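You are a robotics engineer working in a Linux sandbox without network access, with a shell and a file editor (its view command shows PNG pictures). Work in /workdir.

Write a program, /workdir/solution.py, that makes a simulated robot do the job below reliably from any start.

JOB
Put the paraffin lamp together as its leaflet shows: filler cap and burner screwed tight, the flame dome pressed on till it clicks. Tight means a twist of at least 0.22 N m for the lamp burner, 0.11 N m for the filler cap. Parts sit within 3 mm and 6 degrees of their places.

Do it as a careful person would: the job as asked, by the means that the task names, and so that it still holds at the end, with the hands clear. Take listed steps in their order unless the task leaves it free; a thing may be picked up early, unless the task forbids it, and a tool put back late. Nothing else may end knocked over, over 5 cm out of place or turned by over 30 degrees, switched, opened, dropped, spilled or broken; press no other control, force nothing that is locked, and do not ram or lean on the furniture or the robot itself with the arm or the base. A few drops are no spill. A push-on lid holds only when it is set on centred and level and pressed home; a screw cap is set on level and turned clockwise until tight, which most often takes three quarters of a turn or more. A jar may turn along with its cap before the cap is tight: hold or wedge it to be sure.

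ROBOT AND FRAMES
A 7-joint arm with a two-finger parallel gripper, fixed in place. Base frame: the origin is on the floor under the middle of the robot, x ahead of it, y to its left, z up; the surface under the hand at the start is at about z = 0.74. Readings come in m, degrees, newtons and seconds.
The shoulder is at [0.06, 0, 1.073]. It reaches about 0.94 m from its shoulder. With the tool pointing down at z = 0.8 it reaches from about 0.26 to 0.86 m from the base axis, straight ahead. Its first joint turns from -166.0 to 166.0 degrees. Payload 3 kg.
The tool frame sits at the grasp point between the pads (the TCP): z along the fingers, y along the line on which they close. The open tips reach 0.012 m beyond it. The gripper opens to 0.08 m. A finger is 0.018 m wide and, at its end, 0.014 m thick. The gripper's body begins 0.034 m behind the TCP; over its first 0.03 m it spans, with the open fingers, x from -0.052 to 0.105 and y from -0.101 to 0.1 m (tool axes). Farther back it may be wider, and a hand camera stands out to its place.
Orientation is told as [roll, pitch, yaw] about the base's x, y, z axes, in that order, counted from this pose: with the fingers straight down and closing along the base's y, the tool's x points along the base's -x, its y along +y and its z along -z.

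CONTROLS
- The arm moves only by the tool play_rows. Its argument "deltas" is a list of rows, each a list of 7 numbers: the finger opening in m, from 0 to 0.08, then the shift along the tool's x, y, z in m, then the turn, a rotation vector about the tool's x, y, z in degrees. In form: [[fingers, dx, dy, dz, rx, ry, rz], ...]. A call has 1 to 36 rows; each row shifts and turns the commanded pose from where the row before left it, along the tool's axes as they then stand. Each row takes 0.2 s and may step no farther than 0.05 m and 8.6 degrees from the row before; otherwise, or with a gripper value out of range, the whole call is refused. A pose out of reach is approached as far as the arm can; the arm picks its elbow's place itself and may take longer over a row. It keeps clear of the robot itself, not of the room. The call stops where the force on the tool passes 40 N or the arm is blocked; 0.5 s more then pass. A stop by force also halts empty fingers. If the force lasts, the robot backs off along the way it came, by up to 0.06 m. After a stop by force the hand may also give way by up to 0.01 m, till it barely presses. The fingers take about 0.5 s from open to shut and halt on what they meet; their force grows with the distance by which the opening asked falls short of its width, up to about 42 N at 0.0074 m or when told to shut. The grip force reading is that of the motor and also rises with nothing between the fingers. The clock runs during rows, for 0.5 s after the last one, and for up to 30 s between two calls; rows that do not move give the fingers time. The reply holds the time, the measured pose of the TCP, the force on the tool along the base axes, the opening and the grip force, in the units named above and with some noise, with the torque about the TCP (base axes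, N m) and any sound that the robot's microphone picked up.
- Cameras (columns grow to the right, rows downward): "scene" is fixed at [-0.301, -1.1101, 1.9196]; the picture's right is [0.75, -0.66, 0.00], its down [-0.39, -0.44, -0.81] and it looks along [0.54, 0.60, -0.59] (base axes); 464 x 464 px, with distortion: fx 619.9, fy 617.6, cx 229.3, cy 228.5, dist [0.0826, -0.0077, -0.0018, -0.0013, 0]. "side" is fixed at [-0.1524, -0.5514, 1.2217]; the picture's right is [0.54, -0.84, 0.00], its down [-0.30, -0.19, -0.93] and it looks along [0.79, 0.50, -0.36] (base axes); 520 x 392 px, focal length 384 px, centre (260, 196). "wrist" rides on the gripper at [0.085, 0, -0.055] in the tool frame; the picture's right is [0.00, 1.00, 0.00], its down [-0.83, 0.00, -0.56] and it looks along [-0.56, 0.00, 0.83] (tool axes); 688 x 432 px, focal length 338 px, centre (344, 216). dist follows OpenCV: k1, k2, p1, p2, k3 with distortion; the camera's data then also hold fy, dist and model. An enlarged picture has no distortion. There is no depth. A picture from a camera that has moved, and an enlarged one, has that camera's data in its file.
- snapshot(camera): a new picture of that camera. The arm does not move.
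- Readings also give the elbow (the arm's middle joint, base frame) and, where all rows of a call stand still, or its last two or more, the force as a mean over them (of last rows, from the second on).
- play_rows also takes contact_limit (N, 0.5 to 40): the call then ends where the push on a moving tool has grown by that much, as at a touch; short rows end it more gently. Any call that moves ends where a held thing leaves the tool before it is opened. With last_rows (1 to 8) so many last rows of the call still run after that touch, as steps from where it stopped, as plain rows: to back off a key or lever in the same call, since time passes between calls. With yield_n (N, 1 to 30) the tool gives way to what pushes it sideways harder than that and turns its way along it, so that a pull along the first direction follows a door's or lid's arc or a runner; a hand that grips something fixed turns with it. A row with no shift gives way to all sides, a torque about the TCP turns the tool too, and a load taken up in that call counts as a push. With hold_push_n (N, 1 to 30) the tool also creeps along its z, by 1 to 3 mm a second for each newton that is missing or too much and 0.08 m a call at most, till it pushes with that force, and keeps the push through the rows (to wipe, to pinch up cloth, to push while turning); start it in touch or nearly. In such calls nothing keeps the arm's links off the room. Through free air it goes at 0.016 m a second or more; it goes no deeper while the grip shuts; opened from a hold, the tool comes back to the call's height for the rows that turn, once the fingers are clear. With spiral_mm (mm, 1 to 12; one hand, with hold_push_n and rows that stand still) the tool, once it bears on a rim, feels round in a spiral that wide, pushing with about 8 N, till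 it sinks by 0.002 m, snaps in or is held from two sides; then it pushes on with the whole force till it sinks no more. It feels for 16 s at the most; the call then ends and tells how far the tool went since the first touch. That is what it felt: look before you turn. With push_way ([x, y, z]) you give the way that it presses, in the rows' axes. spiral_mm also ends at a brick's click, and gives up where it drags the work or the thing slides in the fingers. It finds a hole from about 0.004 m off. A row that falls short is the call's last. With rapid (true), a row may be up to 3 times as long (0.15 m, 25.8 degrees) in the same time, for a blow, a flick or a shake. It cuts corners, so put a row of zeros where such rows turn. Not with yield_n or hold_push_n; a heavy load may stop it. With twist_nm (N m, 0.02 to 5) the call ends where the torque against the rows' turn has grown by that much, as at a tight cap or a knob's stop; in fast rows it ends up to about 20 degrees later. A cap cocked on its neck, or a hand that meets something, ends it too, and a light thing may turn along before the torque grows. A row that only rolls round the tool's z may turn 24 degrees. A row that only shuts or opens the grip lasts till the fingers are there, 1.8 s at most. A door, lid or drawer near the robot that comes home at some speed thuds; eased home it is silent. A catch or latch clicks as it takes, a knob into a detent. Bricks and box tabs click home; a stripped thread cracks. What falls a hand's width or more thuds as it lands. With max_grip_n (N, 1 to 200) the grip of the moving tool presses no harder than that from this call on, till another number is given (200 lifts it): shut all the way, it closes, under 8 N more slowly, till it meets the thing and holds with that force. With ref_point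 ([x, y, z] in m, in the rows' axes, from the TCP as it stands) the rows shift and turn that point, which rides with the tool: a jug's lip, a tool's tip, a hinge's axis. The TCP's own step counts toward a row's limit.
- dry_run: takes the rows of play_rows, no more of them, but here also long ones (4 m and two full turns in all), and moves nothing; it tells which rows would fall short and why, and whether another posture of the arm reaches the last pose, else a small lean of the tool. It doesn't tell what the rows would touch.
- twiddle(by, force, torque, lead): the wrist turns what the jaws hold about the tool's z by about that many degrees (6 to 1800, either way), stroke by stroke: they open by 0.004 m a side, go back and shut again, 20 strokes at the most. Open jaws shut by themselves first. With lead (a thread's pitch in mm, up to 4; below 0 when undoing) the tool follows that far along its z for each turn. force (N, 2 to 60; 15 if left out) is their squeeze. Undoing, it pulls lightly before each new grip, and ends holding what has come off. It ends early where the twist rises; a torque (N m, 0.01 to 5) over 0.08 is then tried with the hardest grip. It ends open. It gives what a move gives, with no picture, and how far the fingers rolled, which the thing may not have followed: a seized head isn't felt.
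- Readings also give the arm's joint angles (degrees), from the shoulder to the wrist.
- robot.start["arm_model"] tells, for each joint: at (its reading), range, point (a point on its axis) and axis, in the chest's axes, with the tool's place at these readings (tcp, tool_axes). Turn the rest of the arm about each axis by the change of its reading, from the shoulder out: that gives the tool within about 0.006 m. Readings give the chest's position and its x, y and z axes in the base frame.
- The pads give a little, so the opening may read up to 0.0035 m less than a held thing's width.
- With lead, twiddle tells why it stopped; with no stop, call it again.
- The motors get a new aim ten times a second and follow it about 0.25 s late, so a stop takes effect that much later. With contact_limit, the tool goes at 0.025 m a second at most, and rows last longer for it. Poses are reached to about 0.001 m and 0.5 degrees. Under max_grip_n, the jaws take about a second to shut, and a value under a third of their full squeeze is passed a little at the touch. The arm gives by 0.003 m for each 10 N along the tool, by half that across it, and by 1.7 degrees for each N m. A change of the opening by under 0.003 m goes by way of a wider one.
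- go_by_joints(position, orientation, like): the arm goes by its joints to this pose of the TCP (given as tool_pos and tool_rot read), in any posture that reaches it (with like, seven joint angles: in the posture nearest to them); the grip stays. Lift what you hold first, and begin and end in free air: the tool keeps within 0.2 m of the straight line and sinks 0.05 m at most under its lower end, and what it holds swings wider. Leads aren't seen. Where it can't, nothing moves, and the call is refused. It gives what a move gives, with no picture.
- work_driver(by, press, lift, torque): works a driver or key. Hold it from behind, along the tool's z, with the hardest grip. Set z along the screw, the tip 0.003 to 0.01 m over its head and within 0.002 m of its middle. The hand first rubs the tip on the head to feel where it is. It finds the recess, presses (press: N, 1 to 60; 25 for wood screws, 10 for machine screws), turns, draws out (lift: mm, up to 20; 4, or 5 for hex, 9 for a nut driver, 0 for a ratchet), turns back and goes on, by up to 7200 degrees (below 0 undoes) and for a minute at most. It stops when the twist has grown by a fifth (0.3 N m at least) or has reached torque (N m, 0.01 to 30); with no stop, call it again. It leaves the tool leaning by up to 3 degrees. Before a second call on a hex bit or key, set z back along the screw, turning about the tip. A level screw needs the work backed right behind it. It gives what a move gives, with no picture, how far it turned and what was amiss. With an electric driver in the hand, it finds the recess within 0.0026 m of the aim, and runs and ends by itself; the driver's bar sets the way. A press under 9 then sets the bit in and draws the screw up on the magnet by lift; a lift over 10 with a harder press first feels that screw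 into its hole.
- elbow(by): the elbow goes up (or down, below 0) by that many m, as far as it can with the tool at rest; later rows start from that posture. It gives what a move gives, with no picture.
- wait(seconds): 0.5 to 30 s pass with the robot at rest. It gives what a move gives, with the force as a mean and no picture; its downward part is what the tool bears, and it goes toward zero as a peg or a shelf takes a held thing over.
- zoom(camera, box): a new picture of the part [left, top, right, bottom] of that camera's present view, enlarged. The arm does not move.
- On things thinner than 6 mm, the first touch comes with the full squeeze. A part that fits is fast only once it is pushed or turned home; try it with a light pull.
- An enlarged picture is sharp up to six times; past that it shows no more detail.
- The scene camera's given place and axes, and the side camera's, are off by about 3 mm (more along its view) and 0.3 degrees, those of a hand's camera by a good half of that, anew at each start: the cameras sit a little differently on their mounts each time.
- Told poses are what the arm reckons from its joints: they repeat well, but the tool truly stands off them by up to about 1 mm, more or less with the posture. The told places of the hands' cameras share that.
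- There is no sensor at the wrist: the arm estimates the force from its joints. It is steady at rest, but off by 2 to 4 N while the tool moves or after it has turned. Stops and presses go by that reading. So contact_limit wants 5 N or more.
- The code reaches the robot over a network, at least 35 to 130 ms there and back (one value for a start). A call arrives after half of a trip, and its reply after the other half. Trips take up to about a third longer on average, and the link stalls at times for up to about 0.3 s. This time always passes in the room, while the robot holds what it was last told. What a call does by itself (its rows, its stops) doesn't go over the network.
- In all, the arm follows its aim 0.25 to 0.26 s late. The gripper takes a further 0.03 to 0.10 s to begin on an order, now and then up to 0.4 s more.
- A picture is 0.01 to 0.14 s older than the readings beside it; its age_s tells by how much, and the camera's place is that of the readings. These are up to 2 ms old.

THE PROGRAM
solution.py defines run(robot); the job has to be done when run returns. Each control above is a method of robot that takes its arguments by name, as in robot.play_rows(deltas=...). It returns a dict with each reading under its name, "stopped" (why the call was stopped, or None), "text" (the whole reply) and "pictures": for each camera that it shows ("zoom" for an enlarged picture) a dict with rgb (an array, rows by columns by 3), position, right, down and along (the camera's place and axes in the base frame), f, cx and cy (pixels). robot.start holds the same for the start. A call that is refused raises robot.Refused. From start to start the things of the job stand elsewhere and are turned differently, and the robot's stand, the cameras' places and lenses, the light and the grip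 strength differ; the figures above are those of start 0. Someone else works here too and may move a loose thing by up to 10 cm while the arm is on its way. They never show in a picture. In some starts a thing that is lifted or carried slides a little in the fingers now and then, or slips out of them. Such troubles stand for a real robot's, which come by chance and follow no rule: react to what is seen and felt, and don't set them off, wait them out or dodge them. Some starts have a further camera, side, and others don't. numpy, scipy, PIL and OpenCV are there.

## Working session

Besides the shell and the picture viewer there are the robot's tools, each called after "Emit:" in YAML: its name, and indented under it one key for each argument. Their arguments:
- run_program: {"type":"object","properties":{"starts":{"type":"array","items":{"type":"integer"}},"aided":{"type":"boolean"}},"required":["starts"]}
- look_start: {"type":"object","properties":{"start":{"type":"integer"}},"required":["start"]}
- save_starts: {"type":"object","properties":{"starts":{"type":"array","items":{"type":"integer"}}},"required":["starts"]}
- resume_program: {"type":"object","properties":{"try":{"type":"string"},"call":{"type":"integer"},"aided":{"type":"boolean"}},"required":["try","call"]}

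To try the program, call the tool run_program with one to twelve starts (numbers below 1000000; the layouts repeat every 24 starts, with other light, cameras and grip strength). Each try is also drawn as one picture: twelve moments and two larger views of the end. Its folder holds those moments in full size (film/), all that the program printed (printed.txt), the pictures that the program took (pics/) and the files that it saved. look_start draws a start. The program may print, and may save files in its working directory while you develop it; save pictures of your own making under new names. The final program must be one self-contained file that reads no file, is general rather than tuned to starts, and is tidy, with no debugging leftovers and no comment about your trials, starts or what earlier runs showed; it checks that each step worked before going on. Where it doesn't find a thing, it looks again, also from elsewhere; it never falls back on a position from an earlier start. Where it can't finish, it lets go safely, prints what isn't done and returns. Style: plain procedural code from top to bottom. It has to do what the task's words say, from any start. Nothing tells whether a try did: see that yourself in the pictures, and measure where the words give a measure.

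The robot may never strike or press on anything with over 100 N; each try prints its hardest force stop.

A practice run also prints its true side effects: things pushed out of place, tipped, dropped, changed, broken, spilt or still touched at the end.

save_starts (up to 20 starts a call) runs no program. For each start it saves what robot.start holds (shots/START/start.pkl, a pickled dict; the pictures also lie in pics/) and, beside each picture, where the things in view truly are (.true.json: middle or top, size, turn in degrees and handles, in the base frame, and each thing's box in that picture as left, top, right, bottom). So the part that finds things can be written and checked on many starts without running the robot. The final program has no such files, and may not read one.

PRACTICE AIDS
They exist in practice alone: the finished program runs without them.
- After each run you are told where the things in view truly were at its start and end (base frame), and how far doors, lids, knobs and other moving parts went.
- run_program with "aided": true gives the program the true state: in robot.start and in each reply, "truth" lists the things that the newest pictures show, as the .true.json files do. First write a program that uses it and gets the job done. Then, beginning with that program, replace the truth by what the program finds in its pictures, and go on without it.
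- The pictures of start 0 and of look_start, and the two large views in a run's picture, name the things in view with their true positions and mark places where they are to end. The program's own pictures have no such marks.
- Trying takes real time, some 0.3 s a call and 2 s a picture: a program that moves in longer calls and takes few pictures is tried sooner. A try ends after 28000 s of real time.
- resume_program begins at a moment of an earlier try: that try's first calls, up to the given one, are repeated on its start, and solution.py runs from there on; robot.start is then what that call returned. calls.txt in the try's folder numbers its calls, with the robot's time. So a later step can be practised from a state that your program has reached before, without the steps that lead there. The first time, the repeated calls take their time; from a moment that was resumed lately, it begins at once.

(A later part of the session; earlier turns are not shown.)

```bash
cd /workdir; ls; wc -l dev/*.py; cat dev/build.sh; cat dev/p0_head.py dev/p1_arm.py
```

```text
dev
mont.py
pics
runs
shots
solution.py
start0
tmp
    54 dev/ba.py
    69 dev/ba2.py
    57 dev/dev_only.py
    11 dev/e1.py
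    30 dev/e2.py
    22 dev/e3.py
    46 dev/e4.py
    29 dev/e5.py
     9 dev/e6.py
    26 dev/exp_base.py
    19 dev/exp_help.py
    53 dev/lib0.py
    41 dev/m1.py
     6 dev/mkstate.py
    94 dev/p0_head.py
   124 dev/p1_arm.py
   352 dev/p2_vision.py
   104 dev/p3_plan.py
   116 dev/p4_job.py
   497 dev/p5_parts.py
    59 dev/rev.py
    13 dev/util.py
    48 dev/x.py
    33 dev/x1.py
    12 dev/x_lib.py
     3 dev/x_state.py
    33 dev/x_tip.py
  1960 total
#!/bin/bash
# build.sh dev|final
cd /workdir/dev
if [ "$1" = final ]; then cat p0_head.py p1_arm.py p2_vision.py p3_plan.py p4_job.py p5_parts.py | grep -v '# DEV$' > ../solution.py
else cat p0_head.py p1_arm.py p2_vision.py p3_plan.py p4_job.py p5_parts.py dev_only.py $2 > ../solution.py; fi
python3 -c "import ast;ast.parse(open('/workdir/solution.py').read())" && wc -l ../solution.py
import cv2
import numpy as np
from scipy.spatial import cKDTree
from scipy.spatial.transform import Rotation

TABLE = 0.74
UP = np.array([0.0, 0.0, 1.0])
DOWN = np.diag([-1.0, 1.0, -1.0])

# Profiles of the round things: (radius, height) in mm, up the outside and down the inside.
PROFILES = {
    "tank": [(77.5, 0), (77.5, 5), (66, 14), (68.5, 18), (73.8, 27), (75.8, 45), (73, 62), (68.5, 66), (0, 66)],
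    "neck": [(16.5, 66), (16.5, 78.7), (15.5, 80), (13.6, 80), (12.3, 78.5), (12.3, 66)],
    "spout": [(7.9, 66), (7.9, 75.8), (6.6, 77), (6.2, 77), (0, 77)],
    "cap": [(9.5, 10), (9.5, 0), (13.2, 0), (13.2, 15.2), (11.7, 16.7), (0, 16.7)],
    "wick": [(0, 0), (8, 0), (8, 39), (10.3, 39), (10.3, 50), (15.4, 50), (15.4, 51.3), (14.5, 52.2), (9.4, 52.2),
             (9.4, 74.8), (8.4, 75.9), (7.5, 75.9), (7.5, 78), (6.8, 78.8), (0, 78.8)],
    "burner": [(17, 0), (20.5, 0), (20.5, 11.5), (29.5, 11.5), (29.5, 15.5), (26.2, 16.2), (26.1, 30.2), (25.4, 31),
               (24.4, 31), (23.2, 29.6), (23.2, 16.1), (10.3, 15.9), (10.4, 12)],
    "dome": [(15, 0), (17.3, 0), (17.3, 24.8), (14.8, 31.1), (10.4, 35), (7.3, 35), (7.3, 26)],
    "ring": [(57.35, 0), (57.35, 12.2), (54.6, 12), (54.6, 2.1), (48.6, 2), (48.5, 0)],
    "hub": [(29.6, 0), (29.5, 10.7), (27.3, 10.4), (27.2, 0)],
    "chimney": [(20, 0), (22.5, 0), (22.4, 17), (26.1, 33.2), (26.2, 42.2), (19.2, 67.8), (17.9, 79), (17.9, 135),
                (15, 135)],
    "shade": [(50.3, 0), (53.3, 0), (53.3, 13.3), (52.5, 26), (48.2, 41.8), (36, 59.9), (25.2, 68), (25.2, 84),
              (22.1, 84), (22.2, 68)],
}
PROFILES = {name: np.array(profile) / 1000 for name, profile in PROFILES.items()}
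PIECES = {"tank": ["tank", "neck"], "ring": ["ring", "hub"]}

# How a loose thing shows: its colour and bands of (height, inner, outer radius), in mm.
LOOKS = {
    "tank": ("green", [(20, 20, 66), (45, 20, 73), (65, 20, 68)]),
    "shade": ("white", [(10, 20, 51), (40, 25, 47), (60, 25, 35)]),
    "ring": ("brass", [(6, 50, 57), (6, 26, 30)]),
    "burner": ("brass", [(14, 12, 28), (29, 12, 25)]),
    "dome": ("copper", [(5, 0, 16), (22, 0, 16)]),
    "wick": ("brass", [(43, 0, 9), (51, 0, 14), (65, 0, 8)]),
    "cap": ("brass", [(3, 0, 12), (15, 0, 12)]),
    "chimney": ("glass", [(10, 0, 20), (40, 0, 24), (85, 0, 16), (125, 0, 16)]),
}

# How a dropped part may come to rest, besides upright on the table: height of its support in mm, tilt in degrees.
IN_HOLDER = (44, 0)
RESTS = {
    "cap": [(0, 90), (0, 180)],
    "wick": [(0, 81.6), (0, 106.5)],
    "burner": [IN_HOLDER, (55, 0), (0, 103), (0, 180)],
    "dome": [(0, 90), (0, 180)],
    "ring": [],
    "chimney": [(0, 95)],
    "shade": [(0, 106), (0, 118.5)],
}

# The leaflet and the burner's holder: half length and cross-section (depth, height), in m.
PRISMS = {
    "leaflet": (0.21, [(-0.097, 0), (0.097, 0), (0.045, 0.265)]),
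    "holder": (0.085, [(-0.035, 0), (0.035, 0), (0.035, 0.055), (-0.035, 0.055)]),
}

# The parts in the leaflet's order, in mm. tips: the fingertips' height over the part's bottom; width: where it is
# gripped; over: the height that it has to pass over; rest, home: its bottom's height when set on and when fast.
STEPS = {
    "cap": dict(tips=4.5, width=26.4, over=80, rest=73.6, home=67.7, guide=["spout"], twist=0.11),
    "wick": dict(tips=55.5, width=18.8, over=80, rest=30.3, home=30.3, guide=["neck"]),
    "burner": dict(tips=18, width=52.3, over=109, rest=77, home=71, guide=["neck", "wick"], twist=0.22),
    "dome": dict(tips=17, width=34.6, over=109, rest=87.5, home=87, guide=["burner"]),
    "ring": dict(tips=3.5, width=59.1, over=122, rest=87, home=87, guide=["burner"]),
    "chimney": dict(tips=113, width=35.8, over=122, rest=87, home=87, guide=["burner", "ring"]),
    "shade": dict(tips=68.5, width=50.4, over=222, rest=89, home=89, guide=["burner", "ring", "chimney"]),
}

# Boxes round the hand's body and its camera: from and to along the tool's x, y and z, in m.
HAND = [(-0.022, 0.022, -0.102, 0.102, -0.07, -0.035), (-0.031, 0.031, -0.104, 0.102, -0.11, -0.07),
        (-0.036, 0.036, -0.1, 0.092, -0.15, -0.11), (-0.053, -0.03, -0.035, 0.035, -0.08, -0.04),
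        (0.03, 0.112, -0.015, 0.015, -0.1, -0.044)]

# Views over the table: distance from the shoulder, height, bearing, heading against the bearing, lean.
SURVEY = [(0.38, 1.15, 25, 0, -5), (0.38, 1.15, -8, 0, -5), (0.38, 1.15, -40, 0, -5), (0.48, 1.16, -35, 0, 25),
          (0.48, 1.16, 15, 0, 25), (0.62, 1.13, 20, 180, 40), (0.62, 1.13, -8, 180, 40), (0.62, 1.13, -35, 180, 40)]

# Views of the tank's neck for checking the hand camera: its place in the tool frame, lean, heading.
CHECK_VIEWS = [((0.01, 0, 0.05), 30, 180), ((0, 0.1, 0.06), 0, 180), ((0, -0.1, 0.06), 0, 90), ((-0.02, 0, 0.13), 0, 90),
               ((0.01, 0, 0.05), 0, 0), ((0, 0.1, 0.06), 0, 0), ((0, -0.1, 0.06), 0, -90), ((0.06, 0, 0.08), 0, -90)]

GRIP = 28
LEAD = 0.002
LEVEL = 0.005 * np.eye(6)[:2]

state = {}


class Trouble(Exception):
    """A step did not work out."""


# ---------------------------------------------------------------- arm geometry

def turn(vector):
    return Rotation.from_rotvec(vector).as_matrix()


def tool_axes(yaw, pitch=0.0):
    """Tool axes for a heading and a lean; a positive lean raises the hand camera."""
    return Rotation.from_euler("yz", [pitch, yaw], degrees=True).as_matrix() @ DOWN


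def chain(angles):
    """Joint places, joint axes, TCP and tool axes for each row of joint angles."""
    model = state["model"]
    change = np.radians(np.atleast_2d(angles) - model["at"])
    R = np.tile(np.eye(3), (len(change), 1, 1))
    shift = np.tile(state["chest"], (len(change), 1))
    places, axes = [], []
    for j in range(7):
        places.append(R @ model["point"][j] + shift)
        axes.append(R @ model["axis"][j])
        step = turn(axes[j] * change[:, j:j + 1])
        shift = np.einsum("nij,nj->ni", step, shift - places[j]) + places[j]
        R = step @ R
    return np.stack(places, 1), np.stack(axes, 1), R @ model["tcp"] + shift, R @ model["tool_axes"].T


def bearing(p):
    """Direction of places from the shoulder, in degrees."""
    d = np.asarray(p)[..., :2] - state["shoulder"][:2]
    return np.degrees(np.arctan2(d[..., 1], d[..., 0]))


def limits():
    """The joints' working ranges: off their ends, with the arm ahead and the elbow bent."""
    low, high = state["model"]["range"].T
    return np.maximum(low + 6, [-100, -90, -90, 38, -150, -30, -360]), high - 6


def solve(p, R, seed=None):
    """Joint angles for rows of tool poses, and whether each is reached with room to spare.

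    Without a seed the arm is kept upright; with one it stays near that posture."""
    p, R = np.reshape(p, (-1, 3)), np.reshape(R, (-1, 3, 3))
    low, high = limits()
    if seed is None:
        seed = np.tile([0.0, 10, 0, 110, 0, 55, 0], (len(p), 1))
        seed[:, 0] = bearing(p)
        yaw = np.degrees(np.arctan2(-R[:, 0, 1], R[:, 1, 1]))
        seed[:, 6] = (seed[:, 0] - yaw + 225) % 360 - 225
    q = np.clip(np.broadcast_to(seed, (len(p), 7)), low, high)
    home = q.copy()
    for step in range(45):
        places, axes, tcp, now = chain(q)
        miss = np.hstack([p - tcp, 0.3 * Rotation.from_matrix(R @ now.transpose(0, 2, 1)).as_rotvec()])
        J = np.concatenate([np.cross(axes, tcp[:, None] - places), 0.3 * axes], 2)
        inverse = J @ np.linalg.inv(J.transpose(0, 2, 1) @ J + 1e-4 * np.eye(6))
        wish = 0.15 * (home - q) * [0, 0, 1, 0, 0.3, 0, 0]
        wish += np.maximum(low + 10 - q, 0) - np.maximum(q - high + 10, 0)
        wish = np.radians(wish) * (step < 35)
        change = wish + np.einsum("nij,nj->ni", inverse, miss - np.einsum("nji,nj->ni", J, wish))
        change *= np.minimum(1, 0.3 / (np.abs(change).max(1, keepdims=True) + 1e-9))
        q = np.clip(q + np.degrees(change), low, high)
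    return q, np.linalg.norm(miss, axis=1) < 5e-4


# ---------------------------------------------------------------- moving

def call(name, **arguments):
    try:
        reply = getattr(state["robot"], name)(**arguments)
    except state["robot"].Refused as refusal:
        raise Trouble(f"{name} was refused: {refusal}")
    if "tool_pos" in reply:
        state["reading"] = reply
    state["sounds"] += str(reply.get("heard", ""))
    return reply


def tool():
    reading = state["reading"]
    return np.array(reading["tool_pos"]), Rotation.from_euler("xyz", reading["tool_rot"], degrees=True).as_matrix() @ DOWN


def joints():
    return np.array(state["reading"]["joint angles"], float)


def glide(p, R=None, step=0.02, **options):
    """Move the tool along a straight line, in rows of at most `step`; tells why it stopped, if it did."""
    start, now = tool()
    swing = np.zeros(3) if R is None else Rotation.from_matrix(now.T @ R).as_rotvec()
    count = int(max(1, np.ceil(np.linalg.norm(p - start) / step), np.ceil(np.degrees(np.linalg.norm(swing)) / 6)))
    rows = [[state["opening"], *((p - start) / count @ now @ turn(swing * k / count)), *np.degrees(swing / count)]
            for k in range(count)]
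    for first in range(0, count, 36):
        stopped = call("play_rows", deltas=np.array(rows[first:first + 36]).tolist(), **options)["stopped"]
        if stopped:
            return stopped
    return None


def settle(p, R):
    """Take out the small lag that is left after a move."""
    for _ in range(4):
        at, now = tool()
        swing = Rotation.from_matrix(now.T @ R).as_rotvec()
        if np.linalg.norm(p - at) < 0.0003 and np.linalg.norm(swing[:2]) < 0.0035:
            return
        glide(at + 0.7 * (p - at), now @ turn(0.7 * swing))


def set_fingers(opening, **options):
    state["opening"] = opening
    return call("play_rows", deltas=[[opening, 0, 0, 0, 0, 0, 0]] * 2, **options)


def jump(q):
    """Go by the joints to the posture q."""
    _, _, p, R = chain(q)
    angles = Rotation.from_matrix(R[0] @ DOWN).as_euler("xyz", degrees=True)
    return call("go_by_joints", position=p[0].tolist(), orientation=angles.tolist(), like=q.tolist())
```

```bash
cd /workdir; cat dev/p2_vision.py
```

```text
# ---------------------------------------------------------------- pictures

def camera(picture):
    """Place and axes (right, down, along) of the hand camera, with its mounting error taken out."""
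    hand = picture["hand"][1]
    axes = np.column_stack([picture["right"], picture["down"], picture["along"]])
    return picture["position"] + hand @ state["mount"][:3], turn(hand @ state["mount"][3:]) @ axes


def project(picture, points):
    eye, axes = camera(picture)
    local = (points - eye) @ axes
    return picture["f"] * local[..., :2] / np.maximum(local[..., 2:], 1e-3) + [picture["cx"] - 0.5, picture["cy"] - 0.5]


def sample(image, pixels):
    return cv2.remap(image, pixels.astype("f"), None, cv2.INTER_LINEAR)


def cover(picture, mask, points, margin):
    """Blank the part of a mask that the hull of these points covers."""
    eye, axes = camera(picture)
    points = points[(points - eye) @ axes[:, 2] > 0.02]
    if len(points) > 2:
        hull = cv2.convexHull(np.round(project(picture, points)).astype(np.int32))
        cv2.fillConvexPoly(mask, hull, 0)
        cv2.polylines(mask, [hull], True, 0, 2 * margin + 1)


def prepare(picture, hand, opening):
    """Add to a picture what the searches need: its edges, and where the fingers leave the view free."""
    picture = dict(picture, hand=hand)
    picture["smooth"] = cv2.GaussianBlur(picture["rgb"].astype("f"), (0, 0), 0.9)
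    gx, gy = (cv2.Sobel(picture["smooth"], -1, *order) / 8 for order in ((1, 0), (0, 1)))
    strength = (gx * gx + gy * gy).sum(2, keepdims=True) + 12
    picture["grain"] = np.dstack([(gx * gx - gy * gy).sum(2), 2 * (gx * gy).sum(2)]) / strength
    picture["free"] = np.ones(picture["rgb"].shape[:2], "f")
    for side in (-1, 1):
        for piece in (((0.014, 0.0115), (0.016, -0.008)), ((0.017, -0.006), (0.033, -0.035))):
            corners = [(x, side * (opening / 2 + y), z) for width, z in piece for y in (0, width) for x in (-0.01, 0.01)]
            cover(picture, picture["free"], hand[0] + corners @ hand[1].T, 3)
    return picture


def shoot(centre=None, radius=None):
    """A picture of the hand camera; given a ball in space, enlarged round it."""
    if centre is None:
        picture = call("snapshot", camera="wrist")["pictures"]["wrist"]
    else:
        view = wide_view(*tool())
        size = np.array(view["rgb"].shape[1::-1])
        seen = project(view, centre + radius * np.vstack([np.eye(3), -np.eye(3)])).clip(0, size)
        half = size * np.clip(0.6 * (np.ptp(seen, axis=0) / size).max(), 0.1, 0.5)
        middle = np.clip((seen.min(0) + seen.max(0)) / 2, half, size - half)
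        box = np.concatenate([middle - half, middle + half]).astype(int).tolist()
        picture = call("zoom", camera="wrist", box=box)["pictures"]["zoom"]
    return prepare(picture, tool(), state["reading"]["width"])


def wide_view(p, R):
    """The hand camera's data for a tool pose."""
    first, (p0, R0) = state["first view"]
    view = dict(first, hand=(p, R), position=p + R @ R0.T @ (first["position"] - p0))
    view.update({axis: R @ R0.T @ first[axis] for axis in ("right", "down", "along")})
    return view


# ---------------------------------------------------------------- finding things by their colours

def tones(picture):
    """Redness, blueness and brightness of each pixel, against those of the grey table."""
    red, green, blue = cv2.split(np.log(cv2.GaussianBlur(picture["smooth"], (0, 0), 0.7) + 6))
    tone = np.dstack([red - green, blue - green, green])
    grey = (np.abs(tone[..., :2] - [0, -0.06]).max(2) < 0.12) & (picture["free"] > 0)
    return cv2.split(tone - np.median(tone[grey] if grey.any() else tone[0], axis=0))


def colour_map(picture, colour):
    if "tones" not in picture:
        picture["tones"] = tones(picture)
    red, blue, bright = picture["tones"]
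    if colour == "green":
        found = ((red < -0.25) & (bright < -0.2)).astype(np.uint8)
        for border in cv2.findContours(found, cv2.RETR_EXTERNAL, cv2.CHAIN_APPROX_SIMPLE)[0]:
            cv2.fillConvexPoly(found, cv2.convexHull(border), 1)
    elif colour == "white":
        found = (np.abs(red - 0.05) < 0.05) & (blue > -0.16) & (bright + 8 * red > 0.4)
    elif colour == "glass":
        found = (np.abs(red + 0.06) < 0.035) & (np.abs(blue + 0.06) < 0.06)
    elif colour == "wood":
        found = (np.abs(red - 0.25) < 0.1) & (np.abs(blue + 1.5 * red) < 0.13)
    elif colour == "copper":
        found = (red > 0.4) & (red + 0.33 * blue > 0.22)
    elif colour == "brass":
        found = (red > 0.02) & (blue < -0.12 - 1.6 * red)
    else:
        shine = cv2.morphologyEx(bright + 4 * np.clip(red, -0.05, 0.05), cv2.MORPH_CLOSE, np.ones((21, 21)))
        return np.clip(2 * shine, 0, 1)
    return found.astype("f")


def sweep(pictures, colour, patterns, cell):
    """Slide patterns of weighted points (x, y, height, weight) over the table.

    Gives, for each pattern and grid place, how well the points show that colour in all pictures."""
    grid = np.stack(np.meshgrid(np.arange(0.15, 1.2, cell), np.arange(-0.72, 0.66, cell), [state["table"]]), -1)[:, :, 0]
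    maps = [np.dstack([colour_map(picture, colour) * picture["open"], picture["open"]]) for picture in pictures]
    scores = np.zeros((len(patterns), *grid.shape[:2]), "f")
    for height in np.unique(patterns[0][:, 2]):
        total = sum(sample(image, project(picture, grid + height * UP)) for image, picture in zip(maps, pictures))
        layer = total[..., 0] / (total[..., 1] + 0.7)
        for score, pattern in zip(scores, patterns):
            points = pattern[np.isclose(pattern[:, 2], height)]
            cells = np.round(points[:, :2] / cell).astype(int)
            reach = np.abs(cells).max()
            kernel = np.zeros((2 * reach + 1, 2 * reach + 1), "f")
            np.add.at(kernel, (cells[:, 1] + reach, cells[:, 0] + reach), points[:, 3])
            score += cv2.filter2D(layer, -1, kernel, borderType=cv2.BORDER_CONSTANT)
    return grid, scores


def circle(radius, height, count=72):
    angle = np.linspace(0, 2 * np.pi, count, endpoint=False)
    return np.column_stack([radius * np.cos(angle), radius * np.sin(angle), np.full(count, height)])


def weighted(inside, outside):
    return np.vstack([np.c_[inside, np.full(len(inside), 1 / len(inside))],
                      np.c_[outside, np.full(len(outside), -1 / len(outside))]])


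def find_prism(name, pictures):
    """Find the leaflet by its white face, or the holder by its wooden top round the burner."""
    half = PRISMS[name][0]
    if name == "leaflet":
        rows = [(-0.097 + 0.536 * z, z) for z in (0.01, 0.06, 0.13, 0.2, 0.255)]
        inside = [(x, y, z) for y, z in rows for x in np.linspace(0.008 - half, half - 0.008, 15)]
        inside += [(x, y, z) for y, z in rows for x in (0.008 - half, half - 0.008)] * 6
        outside = [(x, y, z) for y, z in rows for x in (-0.01 - half, half + 0.01)] * 3
        outside += [(x, rows[0][0] - 0.02, rows[0][1]) for x in np.linspace(-half, half, 25)]
        colour, yaws = "paper", np.arange(-170, -9, 2)
    else:
        inside = [(x, y, 0.055) for x in np.linspace(-0.08, 0.08, 33) for y in np.linspace(-0.03, 0.03, 13)
                  if np.hypot(x - 0.04, y) > 0.035]
        outside = [(x, y, 0.055) for x in np.linspace(-0.09, 0.09, 25) for y in (-0.045, 0.045)]
        outside += [(x, y, 0.055) for x in (-0.095, 0.095) for y in np.linspace(-0.035, 0.035, 15)]
        colour, yaws = "wood", np.arange(0, 360, 3)
    turns = turn(np.outer(np.radians(yaws), UP))
    grid, scores = sweep(pictures, colour, [weighted(inside @ R.T, outside @ R.T) for R in turns], 0.004)
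    best = np.unravel_index(scores.argmax(), scores.shape)
    note("prism", name, grid[best[1:]], yaws[best[0]], scores[best])  # DEV
    if scores[best] > 0.25:
        state["things"][name] = grid[best[1:]], turns[best[0]]
    return scores[best] > 0.25


def dip(name, upness):
    """How far a part reaches below the middle of its bottom, given the cosine of its tilt."""
    r, z = PROFILES[name].T
    return (np.multiply.outer(np.sqrt(np.abs(1 - upness ** 2)), r) - np.multiply.outer(upness, z)).max(-1)


def propose(name, pictures, support, tilt):
    """Poses of a thing, resting in this way, that its colour speaks for, each with its score."""
    colour, bands = LOOKS[name]
    lying = tilt % 180 > 0
    count = 2 if lying else 72
    inside = [circle(r, z, count) for z, inner, outer in bands for r in np.linspace(inner, outer, 8)[1:]]
    outside = [circle(r, z, count) for z, _, outer in bands if outer > 0.6 * bands[0][2] for r in (outer + 7, outer + 12)]
    inside, outside = np.vstack(inside) / 1000, np.vstack(outside) / 1000
    yaws = np.arange(0, 360 if lying else 1, 5)
    turns = Rotation.from_euler("xz", [(tilt, yaw) for yaw in yaws], degrees=True).as_matrix()
    feet = (support / 1000 + dip(name, turns[0, 2, 2])) * UP - turns @ inside.mean(0) * [1, 1, 0]
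    patterns = [weighted(inside @ R.T + foot, outside @ R.T + foot).round(5) for R, foot in zip(turns, feet)]
    grid, scores = sweep(pictures, colour, patterns, 0.002)
    places = []
    if name in state["things"] and not tilt:
        places.append(np.unravel_index(np.linalg.norm(grid - place(name), axis=2).argmin(), grid.shape[:2]))
    left = scores.max(0)
    for _ in range(2 if lying else 4):
        places.append(np.unravel_index(left.argmax(), left.shape))
        left[np.linalg.norm(grid - grid[places[-1]], axis=2) < 0.03] = 0
    return [(grid[at] + foot, R, score[at]) for at in places for R, foot, score in zip(turns, feet, scores)
            if score[at] >= 0.5 * scores[:, *at].max() or not lying]


def find_round(names, pictures, rests):
    """Find a round thing, with what is mounted on it: its colour proposes poses and its edges decide."""
    before, proposals = state["things"], []
    for p, R, colours in [pose for rest in rests for pose in propose(names[0], pictures, *rest)]:
        offsets = [before[name][0] - before[names[0]][0] if name in before else 0 for name in names]
        state["things"] = before | {name: (p + offset, R) for name, offset in zip(names, offsets)}
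        proposals.append((slide(names, pictures, patch(0.012, 0.0015)), colours, state["things"]))
    edges, colours, state["things"] = max(proposals, key=lambda proposal: proposal[0] + 0.5 * proposal[1])
    note("found", names[0], edges, colours, off(names[0]), len(proposals), state["things"][names[0]][1][:, 2])  # DEV
    found = edges > 0.22 and edges + colours > 0.65 or "ring" in names[1:] and edges > 0.33
    if not found:
        state["things"] = before
    return found


def place(name):
    return state["things"][name][0]


def surface(name, step=0.006):
    """Points all over a thing, where it stands."""
    if name in PRISMS:
        half, section = PRISMS[name]
        border = [point for a, b in zip(section, section[1:] + section[:1]) for point in line(a, b, step)]
        points = np.array([(x, y, z) for x in line(-half, half, step) for y, z in border])
    else:
        profile = PROFILES[name]
        border = [point for a, b in zip(profile, profile[1:]) for point in line(a, b, step)]
        points = np.vstack([circle(r, z, int(6.3 * r / step) + 1) for r, z in border])
    p, R = state["things"][name]
    return p + points @ R.T


def line(a, b, step):
    return np.linspace(a, b, int(np.linalg.norm(np.subtract(a, b)) / step) + 2)


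# ---------------------------------------------------------------- measuring things by their edges

def hides(profile, points, eye):
    """Which of the points a body of revolution hides from the eye (all in the body's frame)."""
    a, b = profile[:-1], profile[1:]
    way = (eye - points) / np.linalg.norm(eye - points, axis=1, keepdims=True)
    rise = np.where(np.abs(b[:, 1] - a[:, 1]) < 1e-6, 1e-6, b[:, 1] - a[:, 1])
    slope = (b[:, 0] - a[:, 0]) / rise
    r0, r1 = a[:, 0] + slope * (points[:, 2:] - a[:, 1]), slope * way[:, 2:]
    A = (way[:, :2] ** 2).sum(1, keepdims=True) - r1 ** 2
    B = (way[:, :2] * points[:, :2]).sum(1, keepdims=True) - r0 * r1
    D = B * B - A * ((points[:, :2] ** 2).sum(1, keepdims=True) - r0 ** 2)
    t = (-B + np.multiply.outer([-1, 1], np.sqrt(np.abs(D)))) / A
    share = (points[:, 2:] + t * way[:, 2:] - a[:, 1]) / rise
    return ((D > 0) & (t > 0.0006) & (share >= 0) & (share <= 1)).any((0, 2))


def contour(profile, eye, step):
    """Points and directions of the rims and flanks that a body of revolution shows to the eye."""
    sides = np.diff(profile, axis=0)
    normals = sides[:, ::-1] * [1, -1] / np.linalg.norm(sides, axis=1, keepdims=True)
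    away, heading = np.hypot(*eye[:2]), np.arctan2(eye[1], eye[0])
    points, ways = [], []
    for k, (r, z) in enumerate(profile):
        if r > 0:
            rim = circle(r, z, max(12, int(2 * np.pi * r / step)))
            before, after = normals[max(k - 1, 0)], normals[min(k, len(sides) - 1)]
            faces = [n[0] * (rim[:, :2] @ eye[:2] / r - r) + n[1] * (eye[2] - z) > 0 for n in (before, after)]
            convex = before[0] * after[1] > before[1] * after[0]
            sharp = before @ after < 0.85 or k in (0, len(sides))
            rim = rim[(faces[0] != faces[1]) & convex | faces[0] & faces[1] & sharp]
            points.append(rim)
            ways.append(np.cross(UP, rim))
    for (r, z), side, normal in zip(profile, sides, normals):
        grazing = (normal[0] * r + normal[1] * (z - eye[2])) / (normal[0] * away + 1e-9)
        count = round(np.linalg.norm(side) * away / np.linalg.norm(eye) / step)
        if normal[0] > 0.05 and abs(grazing) < 1 and count:
            for angle in heading + np.arccos(grazing) * np.array([-1, 1]):
                plane = np.array([[np.cos(angle), np.sin(angle), 0], UP])
                points.append(([r, z] + np.outer((np.arange(count) + 0.5) / count, side)) @ plane)
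                ways.append(np.tile(side @ plane, (count, 1)))
    return np.vstack(points), np.vstack(ways)


def outline(names, picture):
    """Points on the edges of these things that a picture should show, and the pixel normals there."""
    eye = camera(picture)[0]
    points, ways = [], []
    for name in names:
        p, R = state["things"][name]
        for piece in PIECES.get(name, [name]):
            step = 4 * np.linalg.norm(eye - p - PROFILES[piece][:, 1].mean() * UP) / picture["f"]
            local, way = contour(PROFILES[piece], (eye - p) @ R, step)
            points.append(p + local @ R.T)
            ways.append(way @ R.T)
    points, ways = np.vstack(points), np.vstack(ways)
    pixels = project(picture, points)
    along = project(picture, points + 1e-4 * ways / np.linalg.norm(ways, axis=1, keepdims=True)) - pixels
    seen = ((pixels > 3) & (pixels < np.array(picture["rgb"].shape[1::-1]) - 4)).all(1)
    seen &= (sample(picture["free"], pixels[None])[0] > 0.9) | ((points - picture["hand"][0]) @ picture["hand"][1][:, 0] > 0.012)
    for name, (p, R) in state["things"].items():
        if name in PROFILES:
            for piece in PIECES.get(name, [name]):
                seen[seen] = ~hides(PROFILES[piece], (points[seen] - p) @ R, (eye - p) @ R)
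    along = along[seen] / np.linalg.norm(along[seen], axis=1, keepdims=True)
    return points[seen], along[:, ::-1] * [-1, 1]


def patch(reach, step, axes=np.eye(3)[:2]):
    """Shifts on a square grid in the plane of two axes."""
    ticks = np.arange(-round(reach / step), round(reach / step) + 1) * step
    return np.stack(np.meshgrid(ticks, ticks), -1).reshape(-1, 2) @ axes


def displace(names, shift, tilt=np.zeros(3)):
    pivot = place(names[0])
    for name in names:
        p, R = state["things"][name]
        state["things"][name] = pivot + shift + turn(tilt) @ (p - pivot), turn(tilt) @ R


def slide(names, pictures, shifts):
    """Move things by the shift that lays their outline best on the pictures' edges; gives that agreement."""
    total, count = np.zeros(len(shifts)), 40
    for picture in pictures:
        points, normals = outline(names, picture)
        if len(points):
            grain = sample(picture["grain"], project(picture, points + shifts[:, None]))
            total += grain[..., 0] @ (normals[:, 0] ** 2 - normals[:, 1] ** 2) + grain[..., 1] @ (2 * normals.prod(1))
            count += len(points)
    displace(names, shifts[total.argmax()])
    return total.max() / count


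def nearest_edges(picture, pixels, normals, reach):
    """How far along each normal the nearest edge lies, in pixels, and how strong it is."""
    ticks = np.arange(-reach - 1, reach + 1.01, 0.5)
    line = pixels[:, None] + ticks[:, None] * normals[:, None]
    colours = sum(sample(picture["smooth"], line + k * normals[:, None, ::-1] * [-1, 1]) for k in (-1.5, 0, 1.5)) / 3
    slope = np.linalg.norm(colours[:, 2:] - colours[:, :-2], axis=2)
    peaks = (slope[:, 1:-1] >= slope[:, :-2]) & (slope[:, 1:-1] > slope[:, 2:])
    merit = peaks * np.minimum(slope[:, 1:-1], 25) * np.exp(-(ticks[2:-2] / reach) ** 2)
    rows, best = np.arange(len(pixels)), merit.argmax(1)
    a, b, c = (slope[rows, best + k] for k in range(3))
    return ticks[best + 2] + 0.25 * (a - c) / np.minimum(a - 2 * b + c, -1e-6), b * (merit.max(1) > 0)


def refine(names, picture, freedom):
    """Fit things to a picture's edges; gives the share of their outline that is confirmed.

    Each row of `freedom` is a likely move: a shift and a tilt."""
    moved = np.zeros(len(freedom))
    for window in (0.0015, 0.001, 0.0008, 0.0006, 0.0005, 0.0005):
        points, normals = outline(names, picture)
        if len(points) < 10:
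            return 0
        pixels = project(picture, points)
        scale = picture["f"] / np.linalg.norm(points.mean(0) - camera(picture)[0])
        reach = max(2, round(window * scale))
        gap, strength = nearest_edges(picture, pixels, normals, reach)
        pull = np.column_stack([((project(picture, points + 1e-5 * e) - pixels) * normals).sum(1) / 1e-5 for e in np.eye(3)])
        J = np.hstack([pull, np.cross(points - place(names[0]), pull)]) @ freedom.T
        weight = np.clip(strength / 8, 0, 1) ** 2 / (1 + (gap / (0.4 * reach)) ** 2) / (0.0005 * scale) ** 2
        step = np.linalg.solve(np.eye(len(freedom)) + J.T @ (J * weight[:, None]), J.T @ (weight * gap) - moved)
        moved += step
        displace(names, *np.split(step @ freedom, 2))
    return ((strength > 3) & (np.abs(gap) < max(1, 0.0003 * scale))).sum() / (len(points) + 20)
```

```bash
cd /workdir; cat dev/p3_plan.py dev/p4_job.py
```

```text
# ---------------------------------------------------------------- keeping clear

def box_faces(x0, x1, y0, y1, z0, z1):
    points = np.stack(np.meshgrid(line(x0, x1, 0.012), line(y0, y1, 0.012), line(z0, z1, 0.012)), -1).reshape(-1, 3)
    return points[((points == [x0, y0, z0]) | (points == [x1, y1, z1])).any(1)]


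def gap_to(names, points, reach):
    """For each row of points, the least distance to the surfaces of these things, up to `reach`."""
    if not names:
        return np.full(points.shape[:2], reach)
    tree = cKDTree(np.vstack([surface(name) for name in names]))
    return np.minimum(tree.query(points, distance_upper_bound=reach)[0], reach)


def clearance(angles, handled=()):
    """For each posture, the least gap between the arm, with what it holds, and the things on the table.

    The fingers may touch the things that are handled; the rest of the hand must only just miss those."""
    w = (state["reading"]["width"] if state["held"] else state["opening"]) / 2
    finger = np.vstack([box_faces(-0.009, 0.009, w, w + 0.015, -0.01, 0.012), box_faces(-0.01, 0.01, w, w + 0.03, -0.035, -0.015)])
    front = [finger, finger * [1, -1, 1]]
    if state["held"]:
        front.append((surface(state["held"], 0.012) - tool()[0]) @ tool()[1])
    places, axes, p, R = chain(angles)
    front = p[:, None] + np.vstack(front) @ R.transpose(0, 2, 1)
    body = p[:, None] + np.vstack([box_faces(*box) for box in HAND]) @ R.transpose(0, 2, 1)
    wrist, elbow = places[:, 5], places[:, 3]
    arm = [p - back * R[:, :, 2] for back in (0.15, 0.18, 0.21, 0.24)] + [wrist + side * axes[:, 5] for side in (-0.07, 0, 0.07)]
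    arm = np.stack([*arm, *np.linspace(wrist, elbow, 10), *np.linspace(elbow, places[:, 1], 6)], 1)
    radius = np.where(np.arange(arm.shape[1]) < 4, 0.052, 0.066)
    things = [name for name in state["things"] if name != state["held"]]
    gaps = [gap_to([name for name in things if name not in handled], np.hstack([front, body]), 0.05),
            gap_to(things, arm, 0.12) - radius, arm[..., 2] - radius - state["table"],
            np.where(gap_to([name for name in things if name in handled], body, 0.01) > 0.004, 1, 0),
            np.where(body[..., 2] > state["table"] + 0.006, 1, 0),
            (state["bounds"] - body[..., :2]).min(2), (state["bounds"] - arm[..., :2]).min(2) - radius]
    return np.hstack(gaps).min(1)


def upright_lean():
    """The lean of the hand at which the held part stands upright."""
    axis = state["grip"][1][:, 2]
    return np.degrees(np.arctan2(axis[0], -axis[2]))


def travel(goal):
    """Go to a posture by the joints, over raised and drawn-in postures where the direct way is not clear."""
    ends = np.array([joints(), goal])
    _, _, p, R = chain(ends)
    inward = (state["shoulder"] - p) * [1, 1, 0]
    stops = []
    for q, at, axes, way in zip(ends, p, R, inward):
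        shifts = [up * UP + share * way for up in (0.06, 0.15, 0.27) for share in (0, 0.15, 0.35)]
        raised, ok = solve(at + shifts, [axes] * len(shifts), q)
        stops.append([q, *raised[ok]])
    routes = [np.array([ends[0], a, b, ends[1]]) for a in stops[0] for b in stops[1]]
    routes.sort(key=lambda route: np.abs(np.diff(route, axis=0) * [1, 1, 1, 1, 0.5, 0.5, 0.1]).sum())
    wanted = min(0.035, 0.9 * clearance(ends).min())
    best, most = None, -1
    for route in routes:
        path = np.vstack([line(a, b, 5) for a, b in zip(route, route[1:])])
        sunk = chain(path)[2][:, 2].min() < p[:, 2].min() - 0.02
        gap = 0 if sunk else clearance(path).min()
        if gap > most:
            best, most = route, gap
        if gap >= wanted:
            break
    note("travel", most, wanted, [int(np.abs(a - b).max()) for a, b in zip(best, best[1:])])  # DEV
    if most < min(0.008, wanted):
        raise Trouble("there is no clear way for the arm")
    for a, b in zip(best, best[1:]):
        for q in line(a, b, 100)[1:] if np.abs(a - b).max() > 0.01 else []:
            stopped = jump(q)["stopped"]
            follow_hand()
            if stopped:
                raise Trouble(f"the arm was stopped on its way: {stopped}")


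def follow_hand():
    """Keep the held part with the tool, and notice if it has gone."""
    name = state["held"]
    if name:
        p, R = tool()
        state["things"][name] = p + R @ state["grip"][0], R @ state["grip"][1]
        if abs(state["reading"]["width"] - STEPS[name]["width"] / 1000) > 0.005:
            state.update(held=None, lost=name)
            raise Trouble(f"the {name} has slipped out of the fingers")


def approaches(points, axes, rise, handled):
    """Rate tool poses that are entered from above; gives their merit and the postures at the top."""
    high, ok = solve(points + rise * UP, axes)
    low, reached = solve(points, axes, high)
    ok &= reached & (np.abs(high - low).max(1) < 40)
    merit = np.full(len(points), -np.inf)
    if ok.any():
        gaps = np.min([clearance(q[ok], handled) for q in np.linspace(low, high, 4)], axis=0)
        least, most = limits()
        room = np.min([np.minimum(q - least, most - q).min(1) for q in (low[ok], high[ok])], axis=0)
        merit[ok] = np.where(gaps > 0.007, np.minimum(gaps / 0.03, 1) + 0.5 * np.minimum(room / 20, 1), -np.inf)
    return merit - np.abs(high - joints()).sum(1) / (1000 if state["held"] else 4000), high


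# ---------------------------------------------------------------- looking

def survey():
    """Look over the table and find all that is on it, from further places if something is missing.

    A held part is kept upright; as it hides much of the view, only the lamp is sought then."""
    held = state["held"]
    if not held:
        set_fingers(0.004)
    sought = ["tank"] if held else [name for name in (*PRISMS, *LOOKS) if name not in state["lamp"][1:]]
    pictures = []
    for swing in (0, 14, -14):
        for distance, height, angle, heading, lean in SURVEY:
            at = state["shoulder"] * [1, 1, 0] + turn(np.radians(angle + swing) * UP) @ [distance, 0, height]
            (q,), (ok,) = solve(at, tool_axes(angle + swing + heading, upright_lean() if held else lean))
            if ok and clearance(q)[0] > 0.03:
                travel(q)
                pictures.append(shoot())
                pictures[-1]["open"] = pictures[-1]["free"].copy()
                for name in ("leaflet", held) if held else ():
                    cover(pictures[-1], pictures[-1]["open"], surface(name), 4)
        missing = find_all(sought, [dict(picture, open=picture["open"].copy()) for picture in pictures]) if pictures else sought
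        if not missing:
            # What lies behind and beside the things, such as a wall, is unknown and counts as solid.
            state["reach"] = np.max([state["reach"], *(place(name)[:2] for name in state["things"])], axis=0)
            state["bounds"] = state["reach"] + 0.16
            return pictures
    raise Trouble("not found: " + ", ".join(missing))


def find_all(names, pictures):
    """Find these things one by one, blanking each in the pictures; gives those that are missing."""
    missing = []
    for name in names:
        if name in PRISMS:
            found = find_prism(name, pictures)
        elif name == "tank":
            found = find_round(state["lamp"], pictures, [(0, 0)]) and ("wick" in state["lamp"] or find_spout(pictures))
        else:
            rests = RESTS[name] if name in state["dropped"] else [IN_HOLDER] * (name == "burner")
            found = find_round([name], pictures, [(0, 0), *rests])
        if not found:
            missing.append(name)
        elif name not in ("holder", "chimney"):
            for picture in pictures:
                cover(picture, picture["open"], surface(name), 1)
    return missing


def find_spout(pictures):
    """Find the filler spout, or the cap on it, as the patch of brass on the tank's top."""
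    places = place("tank") + circle(0.055, 0, 360)
    points = places[:, None] + circle(0.005, 0.073, 12)
    brass = sum(sample(colour_map(picture, "brass") * picture["open"], project(picture, points)).mean(1) for picture in pictures)
    shift = places[brass.argmax()] - place("spout")
    displace([name for name in ("spout", "cap") if name in state["lamp"]], shift)
    return brass.max() > 0.12 * len(pictures)


def measure(names, group=(), freedom=LEVEL, reach=0.008):
    """Fit things in an enlarged picture, and move their group along; tells whether they are there."""
    points = np.vstack([surface(name) for name in names])
    low, high = points.min(0), points.max(0)
    picture = shoot((low + high) / 2, (high - low).max() / 2 + reach + 0.004)
    before, was = dict(state["things"]), place(names[0])
    agreement = slide(names, [picture], patch(reach, 0.0005))
    share = refine(names, picture, freedom)
    note("measure", names, agreement, share, (place(names[0]) - was) * 1000, off(names[0]), picture=picture, names=names)  # DEV
    if share < 0.3 or share + agreement < 0.72:
        state["things"] = before
        return False
    others = [name for name in group if name not in names]
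    if others:
        displace(others, (place(names[0]) - was) * [1, 1, 0])
    return True


def calibrate(overview):
    """Find the hand camera's mounting error, and the tank's place with it, from views of the neck all round."""
    neck, pictures = place("neck"), []
    top = 0.079 * UP
    for offset, lean, heading in CHECK_VIEWS:
        swings = np.arange(-180, 180, 15)
        axes = np.array([tool_axes(bearing(neck) + heading + swing, lean) for swing in swings])
        merit, postures = approaches(neck + top - axes @ offset, axes, 0, ())
        if np.isfinite(merit.max()):
            travel(postures[np.argmax(merit - np.abs(swings) / 60)])
            pictures.append(shoot(neck + top, 0.028))
    start, found = np.r_[neck[:2], TABLE, np.zeros(6)], np.r_[neck, state["mount"]]
    trust = np.diag(0.00015 / np.array([1, 1, 0.002, 0.002, 0.002, 0.002, 0.004, 0.004, 0.004]))
    for reach in (0.01, 0.001):
        rows, misses = [trust], [trust @ (start - found)]
        for picture in pictures:
            state["things"]["neck"] = found[:3], np.eye(3)
            slide(["neck"], [picture], patch(reach, 0.0005))
            if refine(["neck"], picture, LEVEL) > 0.35:
                ray, hand = place("neck") + top - camera(picture)[0], picture["hand"][1]
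                across = np.eye(3) - np.outer(ray, ray) / (ray @ ray)
                rows.append(across @ np.hstack([np.eye(3), -hand, np.cross(ray, hand.T).T]))
                misses.append(across @ (place("neck") - found[:3]))
        step = np.linalg.lstsq(np.vstack(rows), np.concatenate(misses))[0]
        found = found + step
        state["mount"] = found[3:]
    left = [np.linalg.norm(miss - row @ step) for row, miss in zip(rows[1:], misses[1:])]
    note("cal", np.array(left) * 1000, found[3:6] * 1000, np.degrees(found[6:]), (found[2] - TABLE) * 1000)  # DEV
    state["things"]["neck"] = state["things"]["tank"]
    if len(left) < max(5, len(pictures) - 2) or max(left) > 0.001:
        state["mount"] = np.zeros(6)
        raise Trouble("the views of the tank do not agree")
    displace(state["lamp"], found[:3] - place("tank"))
    state.update(table=found[2], calibrated=True)
    for name in STEPS:
        displace([name], (found[2] - TABLE) * UP)
        slide([name], overview, patch(0.008, 0.001))
```

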